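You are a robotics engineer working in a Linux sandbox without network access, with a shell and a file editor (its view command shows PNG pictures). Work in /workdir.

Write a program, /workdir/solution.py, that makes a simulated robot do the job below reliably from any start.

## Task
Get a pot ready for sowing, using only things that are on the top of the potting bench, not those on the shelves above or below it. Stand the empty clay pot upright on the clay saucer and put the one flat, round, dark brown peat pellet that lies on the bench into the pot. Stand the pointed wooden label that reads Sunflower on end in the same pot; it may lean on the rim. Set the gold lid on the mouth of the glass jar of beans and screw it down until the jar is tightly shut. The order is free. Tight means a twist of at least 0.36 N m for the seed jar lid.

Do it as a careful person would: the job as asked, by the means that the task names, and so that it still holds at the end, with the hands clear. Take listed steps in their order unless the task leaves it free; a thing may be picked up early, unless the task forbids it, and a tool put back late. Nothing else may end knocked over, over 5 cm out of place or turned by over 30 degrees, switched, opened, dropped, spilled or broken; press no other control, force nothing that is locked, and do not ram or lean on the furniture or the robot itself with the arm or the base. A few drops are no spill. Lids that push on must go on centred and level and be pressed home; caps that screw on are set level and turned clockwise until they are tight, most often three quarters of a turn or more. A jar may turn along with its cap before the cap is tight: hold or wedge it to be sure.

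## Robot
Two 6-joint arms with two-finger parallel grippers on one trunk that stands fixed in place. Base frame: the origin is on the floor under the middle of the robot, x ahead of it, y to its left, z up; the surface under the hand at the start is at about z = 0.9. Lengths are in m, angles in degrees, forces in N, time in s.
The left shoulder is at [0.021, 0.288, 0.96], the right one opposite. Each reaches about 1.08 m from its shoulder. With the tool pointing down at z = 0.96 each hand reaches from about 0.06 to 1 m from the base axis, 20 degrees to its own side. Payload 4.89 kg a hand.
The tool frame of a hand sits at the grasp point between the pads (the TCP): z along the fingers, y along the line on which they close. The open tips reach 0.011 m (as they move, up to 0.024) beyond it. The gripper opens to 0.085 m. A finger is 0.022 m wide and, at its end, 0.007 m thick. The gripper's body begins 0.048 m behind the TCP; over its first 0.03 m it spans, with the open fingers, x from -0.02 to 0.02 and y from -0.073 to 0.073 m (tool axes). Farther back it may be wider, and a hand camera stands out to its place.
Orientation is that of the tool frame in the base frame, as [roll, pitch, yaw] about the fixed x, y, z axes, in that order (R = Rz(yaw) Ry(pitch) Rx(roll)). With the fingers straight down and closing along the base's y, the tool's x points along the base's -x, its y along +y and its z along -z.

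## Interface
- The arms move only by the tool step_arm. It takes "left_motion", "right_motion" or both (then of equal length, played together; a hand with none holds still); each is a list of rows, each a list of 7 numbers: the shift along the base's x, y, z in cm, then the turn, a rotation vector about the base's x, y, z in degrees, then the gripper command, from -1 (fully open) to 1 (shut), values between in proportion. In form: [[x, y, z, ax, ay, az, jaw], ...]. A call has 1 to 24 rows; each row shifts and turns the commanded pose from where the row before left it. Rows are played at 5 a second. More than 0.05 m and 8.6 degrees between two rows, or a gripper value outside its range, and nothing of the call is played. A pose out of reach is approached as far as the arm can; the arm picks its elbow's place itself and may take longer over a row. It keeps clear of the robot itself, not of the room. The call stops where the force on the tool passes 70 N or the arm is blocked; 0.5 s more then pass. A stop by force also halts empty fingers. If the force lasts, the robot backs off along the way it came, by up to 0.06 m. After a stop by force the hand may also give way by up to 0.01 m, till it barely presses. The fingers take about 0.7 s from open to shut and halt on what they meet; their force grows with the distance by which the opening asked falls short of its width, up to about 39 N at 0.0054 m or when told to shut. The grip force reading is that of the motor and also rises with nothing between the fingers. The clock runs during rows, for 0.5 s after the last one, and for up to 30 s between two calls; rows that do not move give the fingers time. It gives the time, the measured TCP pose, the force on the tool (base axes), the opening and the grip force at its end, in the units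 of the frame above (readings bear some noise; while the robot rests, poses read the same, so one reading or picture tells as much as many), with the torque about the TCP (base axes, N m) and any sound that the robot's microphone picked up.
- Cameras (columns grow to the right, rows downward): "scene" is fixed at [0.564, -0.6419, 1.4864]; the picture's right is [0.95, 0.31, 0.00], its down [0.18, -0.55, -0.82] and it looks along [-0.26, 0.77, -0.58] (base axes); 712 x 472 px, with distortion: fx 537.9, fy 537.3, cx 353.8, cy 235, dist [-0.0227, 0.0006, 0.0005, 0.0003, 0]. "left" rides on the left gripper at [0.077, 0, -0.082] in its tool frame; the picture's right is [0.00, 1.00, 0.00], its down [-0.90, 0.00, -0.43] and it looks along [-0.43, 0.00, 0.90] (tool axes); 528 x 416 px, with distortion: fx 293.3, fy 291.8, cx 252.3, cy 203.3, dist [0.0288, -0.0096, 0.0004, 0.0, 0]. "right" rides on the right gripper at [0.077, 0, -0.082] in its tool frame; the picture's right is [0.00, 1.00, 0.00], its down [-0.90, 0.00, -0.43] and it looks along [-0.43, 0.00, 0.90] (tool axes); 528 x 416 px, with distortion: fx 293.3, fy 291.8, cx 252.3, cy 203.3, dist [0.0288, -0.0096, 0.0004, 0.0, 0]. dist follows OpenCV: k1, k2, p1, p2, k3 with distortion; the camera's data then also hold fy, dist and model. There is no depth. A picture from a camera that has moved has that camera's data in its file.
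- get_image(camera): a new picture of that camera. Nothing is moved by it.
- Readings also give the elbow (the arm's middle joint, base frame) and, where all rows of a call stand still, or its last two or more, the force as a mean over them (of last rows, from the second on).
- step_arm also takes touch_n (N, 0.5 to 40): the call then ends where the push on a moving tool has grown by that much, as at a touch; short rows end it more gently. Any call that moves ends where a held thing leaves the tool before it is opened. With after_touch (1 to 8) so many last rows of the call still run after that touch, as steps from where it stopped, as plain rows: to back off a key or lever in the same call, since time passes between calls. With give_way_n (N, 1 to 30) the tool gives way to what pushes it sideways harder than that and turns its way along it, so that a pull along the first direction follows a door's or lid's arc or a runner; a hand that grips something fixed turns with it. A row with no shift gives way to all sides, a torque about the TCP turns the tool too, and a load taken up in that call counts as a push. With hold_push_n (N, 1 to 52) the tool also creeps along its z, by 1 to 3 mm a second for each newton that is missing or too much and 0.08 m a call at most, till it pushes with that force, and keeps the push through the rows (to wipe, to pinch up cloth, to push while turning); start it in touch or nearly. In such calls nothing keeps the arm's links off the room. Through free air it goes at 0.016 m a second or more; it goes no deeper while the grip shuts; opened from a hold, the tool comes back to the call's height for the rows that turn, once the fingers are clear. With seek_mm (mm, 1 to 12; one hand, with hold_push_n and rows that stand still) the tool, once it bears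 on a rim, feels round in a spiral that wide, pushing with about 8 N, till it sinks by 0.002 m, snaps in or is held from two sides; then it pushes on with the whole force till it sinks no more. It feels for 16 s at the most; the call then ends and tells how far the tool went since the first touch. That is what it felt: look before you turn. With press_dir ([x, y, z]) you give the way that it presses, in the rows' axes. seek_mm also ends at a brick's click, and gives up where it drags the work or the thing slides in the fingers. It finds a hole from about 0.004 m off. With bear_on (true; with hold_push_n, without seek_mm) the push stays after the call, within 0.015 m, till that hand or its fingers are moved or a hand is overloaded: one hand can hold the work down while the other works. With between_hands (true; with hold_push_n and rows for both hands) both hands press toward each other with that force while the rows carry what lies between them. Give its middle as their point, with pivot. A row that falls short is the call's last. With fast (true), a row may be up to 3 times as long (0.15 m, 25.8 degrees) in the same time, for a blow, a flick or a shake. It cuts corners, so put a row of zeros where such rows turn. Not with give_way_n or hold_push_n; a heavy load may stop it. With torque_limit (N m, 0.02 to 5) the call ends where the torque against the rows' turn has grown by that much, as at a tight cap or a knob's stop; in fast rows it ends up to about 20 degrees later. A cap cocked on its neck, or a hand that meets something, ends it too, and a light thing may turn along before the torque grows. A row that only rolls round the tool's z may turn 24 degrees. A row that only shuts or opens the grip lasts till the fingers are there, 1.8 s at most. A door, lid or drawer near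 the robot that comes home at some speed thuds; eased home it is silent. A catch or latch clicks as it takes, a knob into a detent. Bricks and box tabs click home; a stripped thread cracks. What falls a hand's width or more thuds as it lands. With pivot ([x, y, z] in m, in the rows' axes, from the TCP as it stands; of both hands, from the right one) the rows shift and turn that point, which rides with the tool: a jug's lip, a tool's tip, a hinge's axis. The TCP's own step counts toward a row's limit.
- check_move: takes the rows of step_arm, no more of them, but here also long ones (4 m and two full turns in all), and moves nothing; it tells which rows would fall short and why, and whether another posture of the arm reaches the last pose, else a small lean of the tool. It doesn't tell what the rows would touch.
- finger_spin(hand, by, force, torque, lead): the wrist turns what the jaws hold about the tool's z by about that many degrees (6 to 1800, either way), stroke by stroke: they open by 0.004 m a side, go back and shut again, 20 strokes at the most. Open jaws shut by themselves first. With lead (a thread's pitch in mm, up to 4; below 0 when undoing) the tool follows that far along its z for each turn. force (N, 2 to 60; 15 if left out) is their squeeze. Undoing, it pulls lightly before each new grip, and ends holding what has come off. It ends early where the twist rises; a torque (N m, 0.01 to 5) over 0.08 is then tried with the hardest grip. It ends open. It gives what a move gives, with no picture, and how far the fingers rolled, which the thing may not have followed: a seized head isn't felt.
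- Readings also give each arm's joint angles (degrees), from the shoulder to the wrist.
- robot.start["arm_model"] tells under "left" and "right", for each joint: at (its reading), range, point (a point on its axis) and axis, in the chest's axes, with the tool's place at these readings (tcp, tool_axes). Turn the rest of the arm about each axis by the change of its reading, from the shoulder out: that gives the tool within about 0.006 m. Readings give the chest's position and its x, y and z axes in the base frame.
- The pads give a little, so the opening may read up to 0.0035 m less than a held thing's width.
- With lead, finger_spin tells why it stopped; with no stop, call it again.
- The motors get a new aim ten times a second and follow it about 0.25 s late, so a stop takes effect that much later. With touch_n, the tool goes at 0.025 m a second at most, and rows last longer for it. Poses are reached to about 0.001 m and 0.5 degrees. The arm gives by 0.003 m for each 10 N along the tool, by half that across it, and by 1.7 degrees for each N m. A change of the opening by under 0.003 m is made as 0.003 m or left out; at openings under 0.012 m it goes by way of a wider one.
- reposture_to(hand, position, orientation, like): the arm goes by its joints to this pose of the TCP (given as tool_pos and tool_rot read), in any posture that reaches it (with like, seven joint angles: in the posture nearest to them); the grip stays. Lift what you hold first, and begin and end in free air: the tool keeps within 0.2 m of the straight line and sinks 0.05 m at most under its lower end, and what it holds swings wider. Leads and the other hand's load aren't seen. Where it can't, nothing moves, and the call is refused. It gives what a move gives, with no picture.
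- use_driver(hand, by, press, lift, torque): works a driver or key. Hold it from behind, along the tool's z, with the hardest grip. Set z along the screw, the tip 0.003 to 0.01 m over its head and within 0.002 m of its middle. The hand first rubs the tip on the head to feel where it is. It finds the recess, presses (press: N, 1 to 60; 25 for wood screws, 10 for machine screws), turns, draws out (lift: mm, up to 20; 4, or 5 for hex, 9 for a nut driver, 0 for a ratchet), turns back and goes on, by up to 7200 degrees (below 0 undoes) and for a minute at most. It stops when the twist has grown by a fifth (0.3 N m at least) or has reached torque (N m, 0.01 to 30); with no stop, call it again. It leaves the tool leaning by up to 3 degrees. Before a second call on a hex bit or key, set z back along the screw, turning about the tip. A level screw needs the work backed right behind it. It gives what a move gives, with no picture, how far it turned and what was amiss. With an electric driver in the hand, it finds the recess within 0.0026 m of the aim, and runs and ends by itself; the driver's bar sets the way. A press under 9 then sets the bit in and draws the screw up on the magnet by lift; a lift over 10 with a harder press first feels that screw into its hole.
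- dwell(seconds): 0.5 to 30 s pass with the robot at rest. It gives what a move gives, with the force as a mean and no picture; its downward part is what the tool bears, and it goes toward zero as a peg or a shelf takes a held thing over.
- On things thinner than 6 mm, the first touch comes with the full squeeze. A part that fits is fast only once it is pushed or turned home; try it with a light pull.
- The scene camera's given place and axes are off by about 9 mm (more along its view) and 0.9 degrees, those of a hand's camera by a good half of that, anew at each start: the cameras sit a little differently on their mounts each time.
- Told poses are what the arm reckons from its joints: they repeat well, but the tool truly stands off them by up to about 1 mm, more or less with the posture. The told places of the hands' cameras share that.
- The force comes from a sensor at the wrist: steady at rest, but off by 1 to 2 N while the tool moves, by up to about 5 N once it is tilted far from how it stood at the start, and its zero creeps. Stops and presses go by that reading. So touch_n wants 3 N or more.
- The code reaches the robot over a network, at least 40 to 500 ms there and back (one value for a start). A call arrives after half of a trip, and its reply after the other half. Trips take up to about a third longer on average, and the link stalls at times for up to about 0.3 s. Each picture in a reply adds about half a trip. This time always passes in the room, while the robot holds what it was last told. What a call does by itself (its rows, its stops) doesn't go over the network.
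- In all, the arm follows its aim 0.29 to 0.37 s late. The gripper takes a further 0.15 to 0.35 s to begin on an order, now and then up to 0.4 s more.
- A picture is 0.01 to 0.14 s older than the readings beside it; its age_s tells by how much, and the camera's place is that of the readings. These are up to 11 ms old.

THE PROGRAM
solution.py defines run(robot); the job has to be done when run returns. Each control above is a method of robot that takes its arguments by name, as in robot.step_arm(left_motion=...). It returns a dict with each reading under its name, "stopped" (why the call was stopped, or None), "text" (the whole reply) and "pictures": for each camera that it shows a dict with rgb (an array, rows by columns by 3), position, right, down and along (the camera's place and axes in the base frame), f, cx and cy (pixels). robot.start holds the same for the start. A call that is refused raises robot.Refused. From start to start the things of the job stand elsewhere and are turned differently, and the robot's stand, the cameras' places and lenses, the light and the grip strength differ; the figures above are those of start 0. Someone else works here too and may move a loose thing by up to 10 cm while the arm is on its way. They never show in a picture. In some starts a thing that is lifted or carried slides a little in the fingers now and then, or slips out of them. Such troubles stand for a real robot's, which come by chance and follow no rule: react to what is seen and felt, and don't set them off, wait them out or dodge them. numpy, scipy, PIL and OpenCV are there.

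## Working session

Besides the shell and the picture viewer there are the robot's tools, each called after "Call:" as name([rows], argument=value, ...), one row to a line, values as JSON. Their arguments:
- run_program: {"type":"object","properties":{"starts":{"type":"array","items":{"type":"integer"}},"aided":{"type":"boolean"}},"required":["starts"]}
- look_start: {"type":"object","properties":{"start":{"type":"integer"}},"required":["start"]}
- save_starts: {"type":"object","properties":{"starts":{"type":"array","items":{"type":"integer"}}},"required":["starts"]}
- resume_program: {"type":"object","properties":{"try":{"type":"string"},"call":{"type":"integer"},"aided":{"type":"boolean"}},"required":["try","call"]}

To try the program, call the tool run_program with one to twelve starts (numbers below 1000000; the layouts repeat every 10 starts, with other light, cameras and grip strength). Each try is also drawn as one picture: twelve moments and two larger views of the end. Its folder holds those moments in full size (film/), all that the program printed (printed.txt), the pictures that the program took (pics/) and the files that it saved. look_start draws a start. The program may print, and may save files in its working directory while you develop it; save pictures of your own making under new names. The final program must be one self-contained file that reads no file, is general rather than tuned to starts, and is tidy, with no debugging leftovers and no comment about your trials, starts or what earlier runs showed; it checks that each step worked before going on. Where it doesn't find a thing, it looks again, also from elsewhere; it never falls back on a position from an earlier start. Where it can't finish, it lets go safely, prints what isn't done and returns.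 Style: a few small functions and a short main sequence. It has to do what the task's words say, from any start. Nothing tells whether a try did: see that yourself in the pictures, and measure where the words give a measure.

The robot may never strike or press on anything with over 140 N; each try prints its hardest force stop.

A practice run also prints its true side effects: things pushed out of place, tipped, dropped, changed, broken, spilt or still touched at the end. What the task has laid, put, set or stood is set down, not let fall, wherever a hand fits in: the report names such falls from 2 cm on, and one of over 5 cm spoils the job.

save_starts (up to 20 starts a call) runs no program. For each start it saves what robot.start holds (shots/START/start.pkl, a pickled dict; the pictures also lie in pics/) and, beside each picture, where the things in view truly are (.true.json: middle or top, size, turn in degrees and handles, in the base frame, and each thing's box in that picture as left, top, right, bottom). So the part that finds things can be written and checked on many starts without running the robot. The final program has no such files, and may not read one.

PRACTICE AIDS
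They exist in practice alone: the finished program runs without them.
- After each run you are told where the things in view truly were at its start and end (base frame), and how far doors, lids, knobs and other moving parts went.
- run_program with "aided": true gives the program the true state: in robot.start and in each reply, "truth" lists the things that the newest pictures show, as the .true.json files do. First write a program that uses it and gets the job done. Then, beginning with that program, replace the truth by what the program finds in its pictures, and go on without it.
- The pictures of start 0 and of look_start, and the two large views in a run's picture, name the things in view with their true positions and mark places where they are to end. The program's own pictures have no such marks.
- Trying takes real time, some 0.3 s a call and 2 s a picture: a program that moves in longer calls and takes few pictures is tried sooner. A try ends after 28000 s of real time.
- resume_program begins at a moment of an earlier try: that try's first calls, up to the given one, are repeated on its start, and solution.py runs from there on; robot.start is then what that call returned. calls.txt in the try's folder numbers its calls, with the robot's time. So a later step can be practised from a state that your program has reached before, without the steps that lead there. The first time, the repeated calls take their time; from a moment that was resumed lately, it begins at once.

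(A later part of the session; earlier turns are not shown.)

View /workdir/runs/008_start1/film.png

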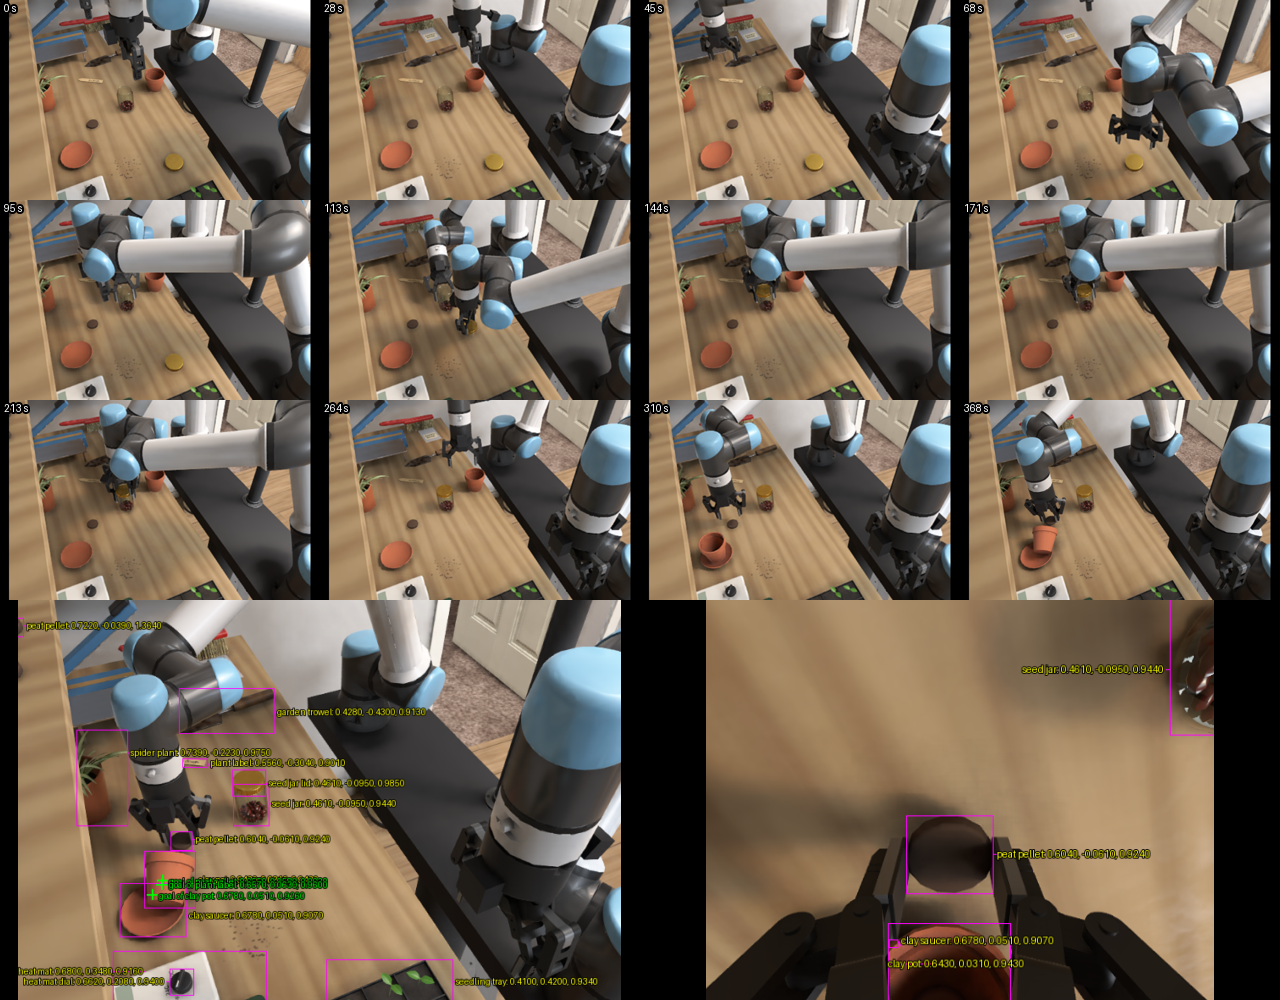

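```bash
cd /workdir && ls && wc -l src/* && cat src/00_head.py src/10_view.py src/15_find.py
```

```text
build.sh
clutter.pkl
data.py
exp
mont.py
mont2.py
mounts.pkl
o1.txt
o2.txt
pics
rows0.pkl
rows1.pkl
runs
sheet.py
shots
solution.py
src
start0
t1.py
t10.py
t2.py
t3.py
t4.py
t5.py
t6.py
t7.py
t8.py
t9.py
view
   83 src/00_head.py
   79 src/10_view.py
  209 src/15_find.py
  153 src/20_arm.py
  129 src/30_room.py
   98 src/35_look.py
   94 src/40_handle.py
  114 src/45_pot.py
   81 src/50_jar.py
   44 src/90_main.py
 1084 total
"""Prepare a pot for sowing and shut the bean jar, with two arms and their hand cameras.

A pose is [x, y, z, yaw, tilt]: the fingers always close along a level line, yaw is their heading and
tilt their lean from straight down towards that heading. The camera is behind or below the fingers.
"""
from collections import namedtuple
from contextlib import suppress

import cv2
import numpy as np
from scipy import ndimage
from scipy.spatial.distance import cdist
from scipy.spatial.transform import Rotation

BENCH = 0.9                        # height of the bench top
SHELF_X, SHELF_Z = 0.64, 1.334     # beyond this x a shelf may hang this low
WORK_AREA = (0.26, 0.88, -0.50, 0.48)
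HOVER = 1.022                      # tool height that clears all things and still fits under the shelf
OPEN = 0.085
UP = np.array([0.0, 0.0, 1.0])
YAWS = np.arange(-180.0, 180.0, 10.0)
GRID_ORIGIN, GRID_CELL, GRID_SHAPE = np.array([0.20, -0.70, BENCH]), 0.01, (80, 140, 16)

# Outlines of the round things: (radius, height over the foot) of their rings.
RINGS = {
    "pot": [(0.026, 0.0), (0.040, 0.058), (0.040, 0.074)],
    "saucer": [(0.036, 0.0), (0.052, 0.014)],
    "pellet": [(0.020, 0.0), (0.020, 0.009)],
    "lid": [(0.029, 0.0), (0.029, 0.012)],
    "jar": [(0.029, 0.0), (0.029, 0.072), (0.026, 0.087)],
    "beans": [(0.026, 0.002), (0.026, 0.014)],
}
LABEL_LENGTH, LABEL_WIDTH, LABEL_POINT = 0.110, 0.018, 0.016
OUTLINE_POINTS = 72

# How things look: the least shares of the outline that fit and that show, then the ranges of their redness, yellowness,
# brightness against the surroundings, spread of brightness, fine grain, and of the share of wood round them.
ANY = (-9.0, 9.0)
LOOKS = {
    "pot": (0.55, 0.5, (0.25, 1.3), ANY, (-2.5, -0.2), (0.6, 9.0), ANY, ANY),
    "saucer": (0.6, 0.5, (0.25, 0.55), (-0.1, 0.2), (-0.4, 0.6), (0.0, 0.6), ANY, ANY),
    "pellet": (0.55, 0.7, (-0.04, 0.15), (-0.19, -0.03), (-1.0, -0.1), (0.0, 0.7), ANY, (0.4, 1.0)),
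    "label": (0.7, 0.8, (-0.14, 0.06), (-0.08, 0.1), (0.1, 0.7), ANY, ANY, (0.7, 1.0)),
    "lid": (0.6, 0.5, (-0.12, 0.2), (0.28, 1.0), ANY, ANY, ANY, ANY),
    "jar": (0.5, 0.5, ANY, (-0.4, 0.05), (-3.0, -0.4), ANY, (0.015, 9.0), ANY),
    "beans": (0.0, 0.8, (0.12, 0.9), (-0.3, 0.08), (-1.6, -0.35), (0.4, 9.0), (0.03, 9.0), (0.5, 1.0)),
}

THINGS = ("pot", "saucer", "pellet", "label", "jar", "lid")
RESTS_ON = {"pot": ("saucer", "pellet", "label"), "saucer": ("pot",)}
SURVEY_SPOTS = ((0.38, 0.32), (0.54, 0.30), (0.54, 0.04), (0.38, 0.04))
CAMERA_BACK = 0.077
POT_FOOT, POT_FLOOR = 0.905, 0.911
HOLD_Z, SEATED_Z, STROKE, PITCH, TIGHT = 0.955, 1.004, 70, 0.003, 0.6
LABEL_GRIP, LABEL_TILT = 0.036, 72.0
LABEL_TIP = np.array([LABEL_GRIP + LABEL_LENGTH / 2, 0.0, 0.0225])

# How things are taken: the opening, the TCP's height over the foot, the least width when held, and balls that cover them.
Grip = namedtuple("Grip", "opening height narrowest balls")
GRIPS = {
    "pot": Grip(OPEN, 0.066, 0.063, [(0, 0, 0.008, 0.042), (0, 0, 0.036, 0.032)]),
    "pellet": Grip(0.06, 0.0245, 0.034, [(x, y, 0.019, 0.012) for x, y in ((0.009, 0), (-0.009, 0), (0, 0.009), (0, -0.009))]),
    "lid": Grip(0.075, 0.0225, 0.054, [(0.018 * np.cos(a), 0.018 * np.sin(a), 0.014, 0.011) for a in np.arange(8) * np.pi / 4]),
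    "label": Grip(0.03, 0.0237, 0.014, [(x, 0, 0.022, 0.008) for x in np.linspace(-0.012, 0.084, 7)]),
}


class Setback(Exception):
    """A step did not go as planned and has to be tried again."""


def heading(degrees):
    a = np.radians(degrees)
    return np.stack([np.cos(a), np.sin(a), np.zeros_like(a)], -1)


def wrap(degrees):
    return (degrees + 180.0) % 360.0 - 180.0


def gap(a, b):
    return float(np.hypot(a[0] - b[0], a[1] - b[1]))


# ---------------------------------------------------------------- pictures

class View:
    """A picture of a hand camera: how base points fall into it, and its colours against the bench's wood."""

    def __init__(self, picture, hand):
        self.picture, self.hand = picture, hand
        self.aim(hand.mount)
        logs = np.log(cv2.GaussianBlur(picture["rgb"].astype(np.float32), (0, 0), 0.8) + 4.0)
        self.hidden = np.zeros(logs.shape[:2], np.float32)
        axes = hand.turn.as_matrix()
        for *centre, radius in np.vstack([hand_balls(hand.width), hand.load]):
            centre = hand.read("tool_pos") + axes @ centre
            depth = (centre - self.eye) @ self.axes[2]
            if depth > 0.04:
                size = picture["f"] * (radius + 0.005) * np.linalg.norm(centre - self.eye) / depth**2
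                cv2.circle(self.hidden, [int(v) for v in self.project(centre)], int(size), 1.0, -1)
        self.hidden[-22:] = 1.0
        colour = np.dstack([logs[..., 0] - logs[..., 1], logs[..., 1] - logs[..., 2], logs.mean(-1)])
        on_bench = self.sample(np.dstack([colour, self.hidden]), plane((0.38, 0.85, -0.4, 0.3), 0.008, BENCH), 1.0)
        on_bench = on_bench[on_bench[..., 3] < 0.5][:, :3]
        if hand.wood is None:
            hand.wood = np.median(on_bench[:, :2], axis=0)
        wooden = np.abs(on_bench[:, :2] - hand.wood).max(1) < 0.12
        wood = np.median(on_bench[wooden], axis=0) if wooden.sum() > 50 else np.r_[hand.wood, np.median(colour[..., 2])]
        self.red, self.yellow, self.light = np.moveaxis((colour - wood).astype(np.float32), -1, 0)

    def aim(self, mount):
        told = np.array([self.picture[name] for name in ("right", "down", "along")])
        self.eye = self.picture["position"] + mount[:3] @ told
        self.axes = Rotation.from_rotvec(mount[3:]).as_matrix() @ told

    def project(self, points):
        lens = self.picture
        x, y, z = np.moveaxis((points - self.eye) @ self.axes.T, -1, 0)
        z = np.maximum(z, 1e-4)
        x, y = x / z, y / z
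        k1, k2, p1, p2, k3 = lens["dist"]
        r2 = np.minimum(x * x + y * y, 2.0)
        scale = 1 + r2 * (k1 + r2 * (k2 + r2 * k3))
        x, y = np.clip(x, -5, 5), np.clip(y, -5, 5)
        x, y = x * scale + 2 * p1 * x * y + p2 * (r2 + 2 * x * x), y * scale + p1 * (r2 + 2 * y * y) + 2 * p2 * x * y
        return np.stack([lens["f"] * x + lens["cx"], lens["fy"] * y + lens["cy"]], -1)

    def sample(self, image, points, outside=0.0):
        """The image's values at a grid (rows, columns, 3) of base points."""
        return pick(image, self.project(points), outside)

    def likeness(self, name):
        """For each pixel: about 0 on the bare wood, 1 or more for the thing's colour."""
        if name in ("pot", "saucer", "beans"):
            return np.clip(self.red / 0.3, 0, 1.5)
        if name == "lid":
            return np.clip(self.yellow / 0.35, 0, 2) * (self.red > -0.2)
        if name == "pellet":
            tint = np.clip((self.red - self.yellow) / 0.15, -0.5, 1.2) * (self.red < 0.2)
            return 0.6 * tint + 0.4 * np.clip(-self.light / 0.55, -1, 1.1)
        if name == "jar":
            return np.clip(-(self.red + self.yellow + self.light) / 0.7, -1, 1.5)
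        return np.clip(self.light / 0.25, -4, 3)

    def hide(self, points):
        """Count what lies behind the hull of points as not seen."""
        corners = cv2.convexHull(self.project(points).astype(np.int32))
        cv2.fillConvexPoly(self.hidden, corners, 1.0)

    def sees(self, points):
        return self.sample(self.hidden, points, 1.0) < 0.01


def pick(image, pixels, outside=0.0):
    return cv2.remap(image, pixels.astype(np.float32), None, cv2.INTER_LINEAR, borderValue=(outside,) * 4)


def plane(area, cell, z):
    x, y = np.meshgrid(np.arange(area[0], area[1], cell), np.arange(area[2], area[3], cell), indexing="ij")
    return np.stack([x, y, np.full_like(x, z)], -1)



# ---------------------------------------------------------------- finding things

def top_of(name):
    return RINGS[name][-1][1] if name in RINGS else 0.003


def radius_of(name):
    return max(radius for radius, _ in RINGS[name]) if name in RINGS else LABEL_WIDTH / 2


def body(name, place):
    """Points whose hull is a thing that stands or lies at a place (x, y, z of the foot, yaw)."""
    if name == "label":
        end, side = LABEL_LENGTH / 2, LABEL_WIDTH / 2
        corners = np.array([(end, 0), (end - LABEL_POINT, side), (-end, side), (-end, -side), (end - LABEL_POINT, -side)])
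        return place[:3] + top_of(name) * UP + corners @ heading(place[3] + np.array([0.0, 90.0]))
    circle = heading(np.arange(0.0, 360.0, 5.0))
    return np.vstack([place[:3] + radius * circle + height * UP for radius, height in RINGS[name]])


def solve(misfit, start, tolerance):
    """Parameters near start that make the misfits small; those well over the tolerance count for little."""
    values = np.array(start, float)
    for slacks in ((6, 4, 3, 2, 1.5, 1), (1, 1, 1, 1)):
        errors, step = misfit(values), np.zeros(len(values))
        slopes = np.stack([(misfit(values + 0.1 * unit) - errors) / 0.1 for unit in np.eye(len(values))], 1)
        for slack in slacks:
            weighted = slopes.T / (1 + ((errors + slopes @ step) / (slack * tolerance))**2)
            step = -np.linalg.solve(weighted @ slopes, weighted @ errors)
        values += step
    return values


def hull(view, points):
    """The corners of the hull of points in a picture, and the lengths and directions of the sides after them."""
    corners = cv2.convexHull(view.project(points).astype(np.float32))[:, 0].astype(float)
    sides = np.roll(corners, -1, 0) - corners
    lengths = np.linalg.norm(sides, axis=1) + 1e-9
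    return corners, lengths, sides / lengths[:, None]


def outline(view, points):
    """Evenly spread pixels round the hull of points, and the outward normals there."""
    corners, lengths, along = hull(view, points)
    ends = np.cumsum(lengths)
    at = (np.arange(OUTLINE_POINTS) + 0.5) / OUTLINE_POINTS * ends[-1]
    k = np.searchsorted(ends, at)
    return corners[k] + along[k] * (at - ends[k] + lengths[k])[:, None], along[k, ::-1] * [1, -1]


class Edges:
    """The steps in a picture's likeness to a thing that lie within reach (pixels) of its expected outline."""

    def __init__(self, view, likeness, points, reach):
        self.view = view
        pixels, normals = outline(view, points)
        offsets = np.arange(-reach - 2, reach + 2.1, 0.5)
        across = pixels[:, None] + offsets[:, None] * normals[:, None]
        seen = pick(view.hidden, across, 1.0).max(1) < 0.01
        profiles = pick(likeness, across)
        falls = (profiles[:, :-8] + profiles[:, 2:-6] - profiles[:, 6:-2] - profiles[:, 8:]) / 2
        offsets = offsets[4:-4]
        peak = (falls * (1 - 0.4 * (offsets / reach)**2)).argmax(1)
        strength = falls[np.arange(len(falls)), peak]
        weights = np.maximum(falls - 0.5 * strength[:, None], 1e-9) * (np.abs(offsets - offsets[peak, None]) <= 2.5)
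        found = seen & (strength > 0.2)
        self.pixels = (pixels + normals * (weights @ offsets / weights.sum(1))[:, None])[found]
        shares = 1 / np.sum(normals @ normals.T > 0.95, 1)          # each side counts alike, however short it is
        self.seen = seen @ shares / shares.sum()
        self.shares = shares[found] / max(seen @ shares, 1e-6)

    def misfit(self, points):
        """How far (pixels) each step lies outside the outline of points."""
        corners, _, along = hull(self.view, points)
        normals = along[:, ::-1] * [1, -1]
        return (self.pixels @ normals.T - np.sum(corners * normals, 1)).max(1)


def between_ends(view, place):
    """A label's place, shifted along it and perhaps turned round, so that its blunt end and its point match."""
    across, shifts, best = np.linspace(-0.007, 0.007, 8), np.arange(-0.04, 0.04, 0.001), (-np.inf, place)
    for yaw in (place[3], place[3] + 180):
        ahead, aside = heading(yaw + np.array([0.0, 90.0]))
        steps = []
        for end, depth in ((-LABEL_LENGTH / 2, -0.002), (LABEL_LENGTH / 2 - np.abs(across) * 2 * LABEL_POINT / LABEL_WIDTH, 0.003)):
            rim = place[:3] + top_of("label") * UP + (shifts[:, None] + end + 0 * across)[..., None] * ahead + across[:, None] * aside
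            step = view.sample(view.light, rim - depth * ahead) - view.sample(view.light, rim + depth * ahead)
            steps.append(np.percentile(step, 30, axis=1))
        score = np.minimum(*(ndimage.maximum_filter1d(step, 7) for step in steps)) + 0.1 * sum(steps)
        if score.max() > best[0]:
            best = score.max(), np.r_[place[:3] + shifts[score.argmax()] * ahead, yaw]
    return best[1]


class Sighting:
    """A thing's outline fitted to a picture; fit and seen are the shares of it that match and that show."""

    def __init__(self, view, name, guess):
        self.view, self.name, self.place, self.fit, self.seen = view, name, np.array(guess, float), 0.0, 0.0
        if name == "beans":
            self.fit, self.seen = 1.0, view.sees(body(name, guess)[None]).mean()
            return
        likeness = view.likeness(name)
        if name in ("pot", "saucer", "lid"):
            likeness = likeness * np.exp(view.light)       # so weighted, shadows do not shift a colour's edge
        change = np.zeros(4)
        for reach in (11, 7, 3):
            if name == "label" and reach == 7:
                self.place, change[3] = between_ends(view, self.place), 0.0
            change[:3] = 0.0
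            self.edges = Edges(view, likeness, self.shape(change), reach)
            if len(self.edges.pixels) < 15:
                return
            change = solve(self.misfit, change, reach / 5)
            change = np.clip(change, -15, 15)
            self.place += [change[0] / 1000, change[1] / 1000, 0.0, change[2]]
        size = np.ptp(view.project(body(name, self.place)), axis=0).min()
        leeway = 200 / size + (2.5 if view.hand.calibrated else 8.0)
        misfit = self.edges.misfit(self.shape([0, 0, 0, np.clip(change[3], -leeway, leeway)]))
        self.fit, self.seen = self.edges.shares @ (np.abs(misfit) < 1.0 + 0.006 * size), self.edges.seen

    def shape(self, change):
        """The thing's points, shifted (mm), turned (degrees) and enlarged (per cent)."""
        points = body(self.name, self.place + [change[0] / 1000, change[1] / 1000, 0.0, change[2]])
        return points + (points - points.mean(0)) * change[3] / 100

    def misfit(self, change):
        return np.r_[self.edges.misfit(self.shape(change)), change * [0.01, 0.01, 0.01, 0.1]]

    def convincing(self):
        """Whether the outline fits and the colours inside and round it are those of the thing."""
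        view, (least_fit, least_seen, *limits) = self.view, LOOKS[self.name]
        if self.fit < least_fit or self.seen < least_seen:
            return False
        pixels, normals = outline(view, body(self.name, self.place))
        middle = pixels.mean(0)
        maps = np.dstack([view.red, view.yellow, view.light, view.hidden])
        inside = middle + (pixels - middle) * np.array([0.15, 0.35, 0.55, 0.75])[:, None, None]
        grain = np.median(np.abs(pick(view.light - cv2.GaussianBlur(view.light, (0, 0), 2), inside)))
        face, around = (pick(maps, at, 1.0) for at in (inside, pixels + normals * np.array([5, 7])[:, None, None]))
        face, around = face[face[..., 3] < 0.01], around[around[..., 3] < 0.01]
        if min(len(face), len(around)) < 20:
            return False
        red, yellow, light, _ = np.median(face, axis=0)
        measures = (red, yellow, light - np.median(around[:, 2]), np.ptp(np.percentile(face[:, 2], [10, 90])), grain,
                    np.mean(np.abs(around[:, :2]).max(1) < 0.15))
        self.measures = measures
        return all(low <= value <= high for value, (low, high) in zip(measures, limits))


def stencils(name, cell):
    """Masks of a thing's face and of its surroundings as seen from above, with the yaw that they stand for."""
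    x, y = np.mgrid[-0.07:0.0701:cell, -0.07:0.0701:cell]
    if name != "label":
        beyond = np.hypot(x, y) - RINGS[name][-1][0]
        yield beyond < -0.002, (beyond > 0.003) & (beyond < 0.012), 0.0
        return
    for yaw in range(0, 180, 6):
        along, across = np.abs(np.tensordot(heading(yaw + np.array([0.0, 90.0]))[:, :2], [x, y], 1))
        beyond = np.maximum(along - LABEL_LENGTH / 2, across - LABEL_WIDTH / 2)
        yield beyond < -0.001, (beyond > 0.001) & (beyond < 0.007), yaw


def candidates(view, name, area, foot):
    """The few places in an area where a picture is most like a thing."""
    cell = 0.0025
    points = plane(np.add(area, [-0.07, 0.07, -0.07, 0.07]), cell, foot + top_of(name))
    seen = view.sees(points).astype(np.float32)
    likeness = view.sample(view.likeness(name), points)
    if name in ("label", "pellet"):
        seen *= view.sample(np.maximum(np.abs(view.red), np.abs(view.yellow)), points) < 0.22
    elif name == "beans":
        likeness = np.minimum(likeness, view.sample(-view.light / 0.5, points)).clip(0, 0.8)
    scores, yaws = [], []
    for *masks, yaw in stencils(name, cell):
        shares = [cv2.filter2D(seen, -1, mask / mask.sum()) for mask in masks]
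        face, around = (cv2.filter2D(np.minimum(likeness, 1.2) * seen, -1, mask / mask.sum()) / (share + 0.02) for mask, share in zip(masks, shares))
        scores.append((face - around) * (shares[0] > 0.6) * (shares[1] > 0.4))
        yaws.append(yaw)
    score, yaw = np.max(scores, 0), np.array(yaws)[np.argmax(scores, 0)]
    peaks = (score == ndimage.maximum_filter(score, 15)) & (score > 0.3)
    peaks &= (points[..., :2] > area[::2]).all(-1) & (points[..., :2] < area[1::2]).all(-1)
    order = np.argsort(-score[peaks])[:10 if name == "label" else 5]
    return [np.array([x, y, foot, angle]) for (x, y, _), angle in zip(points[peaks][order], yaw[peaks][order])]


def find(view, name, area=WORK_AREA, foot=BENCH):
    """The best sighting of a thing in an area of a picture, or None."""
    sightings = [Sighting(view, name, guess) for guess in candidates(view, name, area, foot)]
    return max((s for s in sightings if s.convincing()), key=lambda s: s.fit * s.seen, default=None)


def fit_mount(sightings):
    """The camera's mount that makes sightings of one thing from several sides agree, and the misfit (pixels) left."""
    name, place = sightings[0].name, np.mean([s.place for s in sightings], 0)
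    place[3] = sightings[0].place[3]
    units = np.array([0.001] * 3 + [0.003] * 3)

    def misfit(values):
        points = body(name, place + [values[6] / 1000, values[7] / 1000, 0.0, values[8]])
        for sighting in sightings:
            sighting.view.aim(values[:6] * units)
        errors = [s.edges.misfit(points) - values[9] for s in sightings]
        return np.concatenate(errors + [values * ([0.1] * 3 + [0.25] * 3 + [0.01] * 3 + [1.0])])

    values = solve(misfit, solve(misfit, np.zeros(10), 5.0), 0.8)
    return values[:6] * units, np.median(np.abs(misfit(values)))
```

```bash
cd /workdir && cat src/20_arm.py src/30_room.py src/35_look.py
```

```text
# ---------------------------------------------------------------- arm model

def tool_axes(poses):
    """Rotation matrices (columns: the tool's x, y, z) of poses."""
    ahead, tilt = heading(poses[..., 3]), np.radians(poses[..., 4:5])
    y, z = np.cross(UP, ahead), ahead * np.sin(tilt) - UP * np.cos(tilt)
    return np.stack([np.cross(y, z), y, z], -1)


def tip_reach(opening):
    """How far the fingertips reach beyond the TCP."""
    return np.interp(opening, [0.018, 0.03, 0.04, 0.058, 0.07, 0.085], [0.0243, 0.0237, 0.0225, 0.0192, 0.0161, 0.0106])


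def hand_balls(opening):
    """The gripper, its camera and the wrist as balls (x, y, z, radius) in the tool frame."""
    half, tip = opening / 2, tip_reach(opening)
    balls = [(0, 0, -0.075, 0.025), (-0.044, 0, -0.107, 0.022), (0.083, 0, -0.094, 0.019)]
    balls += [(0, 0, z, 0.041) for z in (-0.125, -0.16, -0.2, -0.235, -0.261)]
    for s in (-1, 1):
        balls += [(x, s * (half + 0.005), z, 0.006) for x in (-0.006, 0.006) for z in (tip - 0.006, tip - 0.022)]
        balls += [(0, s * (half + 0.013), -0.038, 0.019), (0, s * 0.05, -0.058, 0.021), (0, s * 0.048, -0.082, 0.021)]
    return np.array(balls)


def arm_balls(sign, poses, tool_balls):
    """Centres and radii of balls that cover an arm at poses, and how far (m) its joints are from their limits."""
    axes = tool_axes(poses)
    shoulder = np.array([0.06, 0.42 * sign, 0.96])
    wrist = poses[..., :3] - 0.242 * axes[..., 2]
    out = wrist - shoulder
    offset = np.arcsin(np.clip(0.134 / np.hypot(out[..., 0], out[..., 1]), -1, 1))
    radial = heading(np.degrees(np.arctan2(out[..., 1], out[..., 0]) + sign * offset))
    inward = sign * np.cross(radial, UP)
    link = sign * np.cross(inward, axes[..., 2])
    bend = np.linalg.norm(link, axis=-1)
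    link = link / bend[..., None]
    knuckle = wrist - 0.1 * link
    forearm_end = knuckle - 0.127 * inward
    far, high = np.sum((forearm_end - shoulder) * radial, -1), forearm_end[..., 2] - shoulder[2]
    span = np.hypot(far, high)
    lift = np.arctan2(high, far) + np.arccos(np.clip((span**2 + 0.425**2 - 0.392**2) / (0.85 * span), -1, 1))
    elbow = shoulder + 0.425 * (np.cos(lift)[..., None] * radial + np.sin(lift)[..., None] * UP)
    roll = np.arccos(np.clip(-np.sum(axes[..., 0] * link, -1), -1, 1))
    slack = np.min([0.808 - span, span - 0.2, far - 0.1, (bend - 0.3) / 4, (np.radians(168) - roll) / 2], axis=0)
    upper = 0.138 * inward
    tubes = [(wrist, knuckle, 2, 0.045), (knuckle, forearm_end, 3, 0.048), (forearm_end, elbow, 7, 0.046),
             (elbow, elbow + upper, 2, 0.064), (elbow + upper, shoulder + upper, 5, 0.062)]
    links = np.stack([a + (b - a) * (i + 1) / n for a, b, n, _ in tubes for i in range(n)], -2)
    hand = poses[..., None, :3] + np.einsum("...ij,kj->...ki", axes, tool_balls[:, :3])
    radii = np.r_[tool_balls[:, 3], [r for _, _, n, r in tubes for _ in range(n)]]
    return np.concatenate([hand, links], -2), radii, slack


def between(waypoints, count):
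    """Poses spread along the straight pieces through waypoints (..., n, 5), count to a piece."""
    share = np.linspace(0, 1, count + 1)[1:, None]
    starts, ends = waypoints[..., :-1, None, :], waypoints[..., 1:, None, :]
    return (starts + (ends - starts) * share).reshape(*waypoints.shape[:-2], -1, 5)


class Hand:
    """One arm: its readings, its straight moves and its camera."""

    def __init__(self, robot, side):
        self.robot, self.side, self.sign = robot, side, 1 if side == "left" else -1
        self.reply = robot.start
        self.asked_width = OPEN
        self.holds = None                  # the name of what it carries
        self.origin = None                 # the pose at which it took that
        self.load = np.zeros((0, 4))       # balls that cover what it holds, in the tool frame
        self.mount = np.zeros(6)           # correction of the camera's place and turn, in its own axes
        self.calibrated = False
        self.wood = None                   # the bench's colour as this camera shows it

    def read(self, name):
        return np.array(self.reply[f"{self.side}_{name}"])

    @property
    def width(self):
        return float(self.read("grip_width"))

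    @property
    def turn(self):
        return Rotation.from_euler("xyz", self.read("tool_rot"), degrees=True)

    @property
    def pose(self):
        _, y, z = self.turn.as_matrix().T
        yaw = np.degrees(np.arctan2(-y[0], y[1]))
        return self.unwound([*self.read("tool_pos"), yaw, np.degrees(np.arctan2(z @ heading(yaw), -z[2]))])

    def middle_yaw(self, point):
        """The yaw at which the wrist, over a point, is midway between its stops."""
        dx, dy = point[..., 0] - 0.06, point[..., 1] - 0.42 * self.sign
        return np.degrees(np.arctan2(dy, dx) + self.sign * np.arcsin(np.clip(0.134 / np.hypot(dx, dy), -1, 1)))

    def unwound(self, pose):
        """The pose with its yaw counted so that turning to it does not cross the wrist's stop."""
        pose = np.array(pose, float)
        pose[..., 3] = self.middle_yaw(pose) + wrap(pose[..., 3] - self.middle_yaw(pose))
        return pose

    def grips(self):
        return self.width > GRIPS[self.holds].narrowest

    def balls(self, poses, opening=None):
        opening = self.width if opening is None else opening
        return arm_balls(self.sign, poses, np.vstack([hand_balls(opening), self.load]))

    def play(self, steps, **options):
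        """Play rows (shift in m, turn in degrees). Returns why the robot stopped early, or None."""
        jaw = float(np.clip(1 - 2 * self.asked_width / OPEN, -1, 1))
        rows = [[*(100 * float(v) for v in step[:3]), *map(float, step[3:]), jaw] for step in steps]
        for first in range(0, len(rows), 24):
            self.reply = self.robot.step_arm(**{f"{self.side}_motion": rows[first:first + 24]}, **options)
            if self.reply["stopped"]:
                break
        return self.reply["stopped"]

    def move(self, goal, pace=0.03, turn_pace=7.0, **options):
        """Go straight to a pose by at most pace (m) and turn_pace (degrees) a row."""
        start, goal = self.pose, self.unwound(goal)
        change = goal - start
        count = int(max(np.linalg.norm(change[:3]) / pace, np.linalg.norm(change[3:]) / turn_pace)) + 1
        poses = np.vstack([start, between(np.array([start, goal]), count)])
        turns = Rotation.concatenate([self.turn, Rotation.from_matrix(tool_axes(poses[1:]))])
        spins = (turns[1:] * turns[:-1].inv()).as_rotvec(degrees=True)
        return self.play(np.hstack([np.diff(poses[:, :3], axis=0), spins]), **options)

    def glide(self, goal, pace=0.03, exact=False):
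        """A move that must not meet anything."""
        for _ in range(3 if exact else 1):
            stopped = self.move(goal, pace)
            if stopped:
                raise Setback(stopped)
            if np.linalg.norm(self.pose[:3] - goal[:3]) < 0.0004:
                break

    def feel(self, goal, pace=0.002, force=4.0):
        """Go slowly towards a pose. Returns whether the tool touched something on the way."""
        return bool(self.move(goal, pace, touch_n=force))

    def grip(self, width):
        self.asked_width = width
        self.play(np.zeros((1, 6)))
        return self.width


def shifted(pose, offset):
    return np.array(pose, float) + np.r_[offset, 0.0, 0.0]



# ---------------------------------------------------------------- keeping clear

class Room:
    """Both hands and what is known of the bench: the things of the job and the clutter round them."""

    def __init__(self, robot):
        self.left, self.right = Hand(robot, "left"), Hand(robot, "right")
        self.places = {}                               # name -> [x, y, z of the foot, yaw] of what no hand holds
        self.clutter = np.ones(GRID_SHAPE)             # distance from each cell to other things on the bench
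        self.pot_corner = None                         # a yaw along which the pot is widest
        self.mapped = False
        self.settled = set()                           # the things that are where the job wants them
        self.setbacks = 0
        self.random = np.random.default_rng(0)

    def other(self, hand):
        return self.right if hand is self.left else self.left

    def map_clutter(self, views):
        """Clutter is what stands on the bench, is no thing of the job and shows bare wood in none of the views."""
        cells = GRID_ORIGIN + (np.moveaxis(np.indices(GRID_SHAPE), 0, -1) + 0.5) * GRID_CELL
        rows = cells.reshape(GRID_SHAPE[0], -1, 3)
        shown, bare = np.zeros((2, *rows.shape[:2]), bool)
        for view in views:
            wood = (np.maximum(np.abs(view.red), np.abs(view.yellow)) < 0.1) & (view.light > -1.0)
            seen = view.sees(rows)
            shown |= seen
            bare |= seen & (view.sample(cv2.erode(wood.astype(np.float32), np.ones((7, 7))), rows) > 0.99)
        solid = (shown & ~bare).reshape(GRID_SHAPE) & (cells[..., 0] > 0.38)
        for name, place in self.places.items():
            solid &= np.hypot(cells[..., 0] - place[0], cells[..., 1] - place[1]) > radius_of(name) + 0.02
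        solid = np.logical_and.accumulate(ndimage.binary_opening(solid, np.ones((2, 2, 1))), axis=2)
        solid[..., 9:] |= ndimage.binary_dilation(solid[..., 9:], np.ones((7, 7, 1)))      # tall things may overhang
        self.clutter = ndimage.distance_transform_edt(~solid, GRID_CELL) - GRID_CELL / 2
        self.mapped = True

    def from_things(self, points, ignore):
        """Distance of points from the things of the job, taken as upright cylinders."""
        x, y, z = np.moveaxis(points, -1, 0)
        nearest = np.ones(x.shape)
        for name, place in self.places.items():
            radius, top = radius_of(name), place[2] + top_of(name)
            if name == "label" and place[2] > BENCH:
                radius, top = 0.055, place[2] + LABEL_LENGTH
            if name not in ignore:
                nearest = np.minimum(nearest, past_corner(np.hypot(x - place[0], y - place[1]) - radius, z - top))
        return nearest

    def clearance(self, hand, poses, ignore=(), opening=None, other_pose=None):
        """Least distance (m) of an arm at poses from the sure obstacles, and its nearness to the roughly known clutter."""
        centres, radii, slack = hand.balls(poses, opening)
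        x, y, z = np.moveaxis(centres, -1, 0)
        room = np.min([past_corner(SHELF_Z - z, SHELF_X - x) + 0.008, 0.89 - x, 0.66 - np.abs(y) + np.maximum(0.25 - x, 0),
                       z - BENCH + 0.015 * (radii < 0.015) + np.maximum(0.2 - x, 0), self.from_things(centres, ignore)], axis=0)
        if "arm" not in ignore:
            other = self.other(hand)
            others, sizes, _ = other.balls(other.pose if other_pose is None else other_pose)
            apart = cdist(centres.reshape(-1, 3), others) - sizes * np.where(sizes > 0.042, 1.25, 1.0)
            room = np.minimum(room, apart.min(1).reshape(room.shape))
        cells = np.moveaxis((centres - GRID_ORIGIN) / GRID_CELL - 0.5, -1, 0)
        clutter = ndimage.map_coordinates(self.clutter, cells, order=1, mode="nearest") + np.maximum(cells[2] - GRID_SHAPE[2], 0) * GRID_CELL
        nearness = np.clip(1 - (clutter - radii) / 0.015, 0, 3) * np.interp(z - radii, [0.95, 1.0], [0.6, 0.08])
        return np.minimum((room - radii).min(-1), slack + 0.008), nearness.max(-1)

    def risk(self, hand, poses, **conditions):
        """0 for poses with room to spare, about 1 at a touch, and over 10 beyond."""
        sure, nearness = self.clearance(hand, poses, **conditions)
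        return np.maximum(1 - sure / 0.015, 0)**2 + nearness + 10.0 * (sure < 0)

    def choose(self, costs, what):
        """The index of the lowest cost. After setbacks chance has a say, so that a new try differs from the last."""
        if costs.min() >= 10:
            raise Setback(f"no room to {what}")
        return np.argmin(costs + self.random.random(len(costs)) * min(0.1 * self.setbacks, 0.4))

    def route(self, hand, goal, ignore):
        """Waypoints of a clear way to a pose: straight, or bent at two points found by a random search."""
        start, goal = hand.pose, hand.unwound(goal)
        count = int(max(np.linalg.norm((goal - start)[:3]) / 0.04, np.abs(goal - start)[3:].max() / 18, 6))
        best = start + (goal - start) * np.linspace(0, 1, 4)[:, None]
        ends = self.risk(hand, np.array([start, goal]), ignore=ignore)
        if self.risk(hand, between(best, count), ignore=ignore).max() <= ends.max() + 0.02 < 1:
            return [goal]
        for spread in (1.0, 1.0, 0.6, 0.4, 0.25, 0.15, 0.08):
            ways = np.repeat(best[None], 100, 0)
            noise = self.random.normal(size=(99, 2, 5)) * (self.random.random((99, 2, 5)) < 0.6)
            ways[1:, 1:3] += noise * spread * [0.12, 0.12, 0.05, 45, 25]
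            ways[..., 4] = np.clip(ways[..., 4], *sorted((start[4], goal[4])))
            ways[:, 1:3] = hand.unwound(ways[:, 1:3])
            poses = between(ways, count)
            pieces = np.linalg.norm(np.diff(ways, axis=1) * [1, 1, 1, 0.001, 0.002], axis=-1)
            risks = self.risk(hand, poses, ignore=ignore)
            height = 20 * (poses[..., 2] - BENCH) * (hand.holds is not None)          # what is held is carried low
            best = ways[((np.repeat(pieces / count, count, 1) * (1 + 20 * risks + height)).sum(1) + risks.max(1)).argmin()]
        sure = self.clearance(hand, np.vstack([start, between(best, 2 * count)]), ignore=ignore)[0]
        if sure.min() < min(sure[0], 0) - 0.001:
            raise Setback(f"no clear way for the {hand.side} hand")
        return best[1:]

    def go(self, hand, goal, ignore=(), exact=False):
        pace = 0.025 if hand.holds else 0.045
        *bends, last = self.route(hand, goal, ignore)
        for waypoint in bends:
            hand.glide(waypoint, pace)
        hand.glide(last, pace, exact)

    def park(self, hand):
        spot = np.array([0.34, 0.40 * hand.sign, 1.16, 0.0, 0.0])
        if np.linalg.norm(hand.pose[:3] - spot[:3]) > 0.02:
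            self.go(hand, spot)


def past_corner(a, b):
    """Distance from a square corner for a point that lies a and b outside its two faces."""
    return np.where((a > 0) & (b > 0), np.hypot(a, b), np.maximum(a, b))


def poses_at(point, yaws, tilt=0.0, ahead=0.0):
    """Poses of the given yaws whose TCP lies so far ahead of a point."""
    yaws = np.asarray(yaws, float)
    return np.column_stack([point[:3] + ahead * heading(yaws), yaws, np.full(len(yaws), tilt)])


def at_height(poses, z):
    poses = np.array(poses, float)
    poses[..., 2] = z
    return poses


# ---------------------------------------------------------------- looking

def look(hand):
    return View(hand.robot.get_image(camera=hand.side)["pictures"][hand.side], hand)


def around(place, reach=0.135):
    return np.clip(np.repeat(place[:2], 2) + np.array([-1, 1, -1, 1]) * reach, np.repeat(WORK_AREA[::2], 2), np.repeat(WORK_AREA[1::2], 2))


def search(room, names):
    """Look over the bench from above for things, in each round from other spots. The first round maps the clutter too."""
    best, views, first = {}, [], not room.mapped
    for scatter in (0.0, 0.0, 1.0, 1.0, 1.0, 1.0):
        hand = room.right if len(views) % 8 else room.left
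        room.park(room.other(hand))
        for x, y in SURVEY_SPOTS:
            pose = np.array([x, y * hand.sign, 1.17, 0.0, 0.0]) + room.random.uniform(-1, 1, 5) * [0.02, 0.07, 0.03, 50, 0] * scatter
            room.go(hand, pose)
            views.append(look(hand))
            for name in names:
                sighting = find(views[-1], "beans" if name == "jar" else name)
                worth = sighting.fit * sighting.seen / np.linalg.norm(views[-1].eye - sighting.place[:3]) if sighting else 0.0
                if worth > best.get(name, 0.0):
                    best[name], room.places[name] = worth, sighting.place
        if first and len(views) == 8:
            room.map_clutter(views)
        if room.mapped and len(best) == len(names):
            return


def notice(room, view, name):
    """Sight a thing near its last place, and note any other loose thing in the picture that has been moved."""
    for other, place in list(room.places.items()):
        if other != name and other not in room.settled:
            sighting = find(view, "beans" if other == "jar" else other, around(place))
            if sighting and gap(sighting.place, place) > 0.02:
                room.places[other] = sighting.place
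    place = room.places[name]
    sighting = find(view, name, around(place), place[2])
    rough = sighting or name == "jar" and find(view, "beans", around(place))
    if rough:
        room.places[name] = rough.place
    return sighting


def awkwardness(room, hand, poses, name):
    """A small cost for turning the wrist far, and for having another thing between the camera and this one."""
    sight = at_height(poses[:, :3] - 0.04 * heading(poses[:, 3]), room.places[name][2] + 0.06)
    turning = np.abs(hand.unwound(poses)[:, 3] - hand.pose[3])
    return turning / 1500 + 0.3 * np.clip(1 - room.from_things(sight, (name, *RESTS_ON.get(name, ()))) / 0.025, 0, 1)


def locate(room, hand, name, z=HOVER, ahead=0.0, yaws=YAWS):
    """Look at a thing from close by until it is where the hand expected it; after a miss, from higher up and another side."""
    missed, lost = [], False
    for _ in range(7):
        place = room.places[name]
        poses = poses_at(at_height(place, z), yaws, ahead=ahead)
        if lost:
            poses = np.vstack([poses_at(at_height(place, height), YAWS, ahead=0.02) for height in (HOVER, HOVER + 0.08)])
        costs = room.risk(hand, poses) + awkwardness(room, hand, poses, name) + 3 * (1.2 - poses[:, 2]) * lost
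        costs += sum(0.4 * np.maximum(1 - np.abs(wrap(poses[:, 3] - yaw)) / 70, 0) for yaw in missed)
        room.go(hand, poses[room.choose(costs, f"look at the {name}")])
        sighting = notice(room, look(hand), name)
        if sighting and not lost and gap(sighting.place, place) < (0.003 if name == "jar" else 0.012):
            return sighting
        lost = not sighting and room.places[name] is place
        missed += [hand.pose[3]] * lost
    del room.places[name]
    raise Setback(f"the {name} is not to be seen")


def calibrate(room, hand, names):
    """Find how a camera truly sits on its hand, from views of one thing from several sides and heights."""
    name = min((name for name in names if name in room.places), key=lambda name: names.index(name) != room.setbacks % len(names), default=None)
    if name is None:
        raise Setback(f"nothing to set the {hand.side} camera by")
    room.park(room.other(hand))
    sightings = []
    for turn, z, ahead in ((0, HOVER, 0.0), (0, 0.965, 0.0), (-100, HOVER, 0.0), (100, HOVER, 0.0), (50, HOVER, 0.04)) * 2:
        place = room.places[name]
        poses = poses_at(at_height(place, z), YAWS, ahead=ahead)
        costs = room.risk(hand, poses) + np.abs(wrap(YAWS - hand.middle_yaw(place) - turn)) / 100
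        if costs.min() > 3:
            continue
        room.go(hand, poses[costs.argmin()])
        sighting = notice(room, look(hand), name)
        if sighting:
            sightings = sightings * (gap(sighting.place, place) < 0.03) + [sighting]
        if len(sightings) >= 5:
            mount, misfit = fit_mount(sightings)
            if misfit < 0.6:
                hand.mount, hand.calibrated = mount, True
                return
    raise Setback(f"the {hand.side} camera could not be set by the {name}")
```

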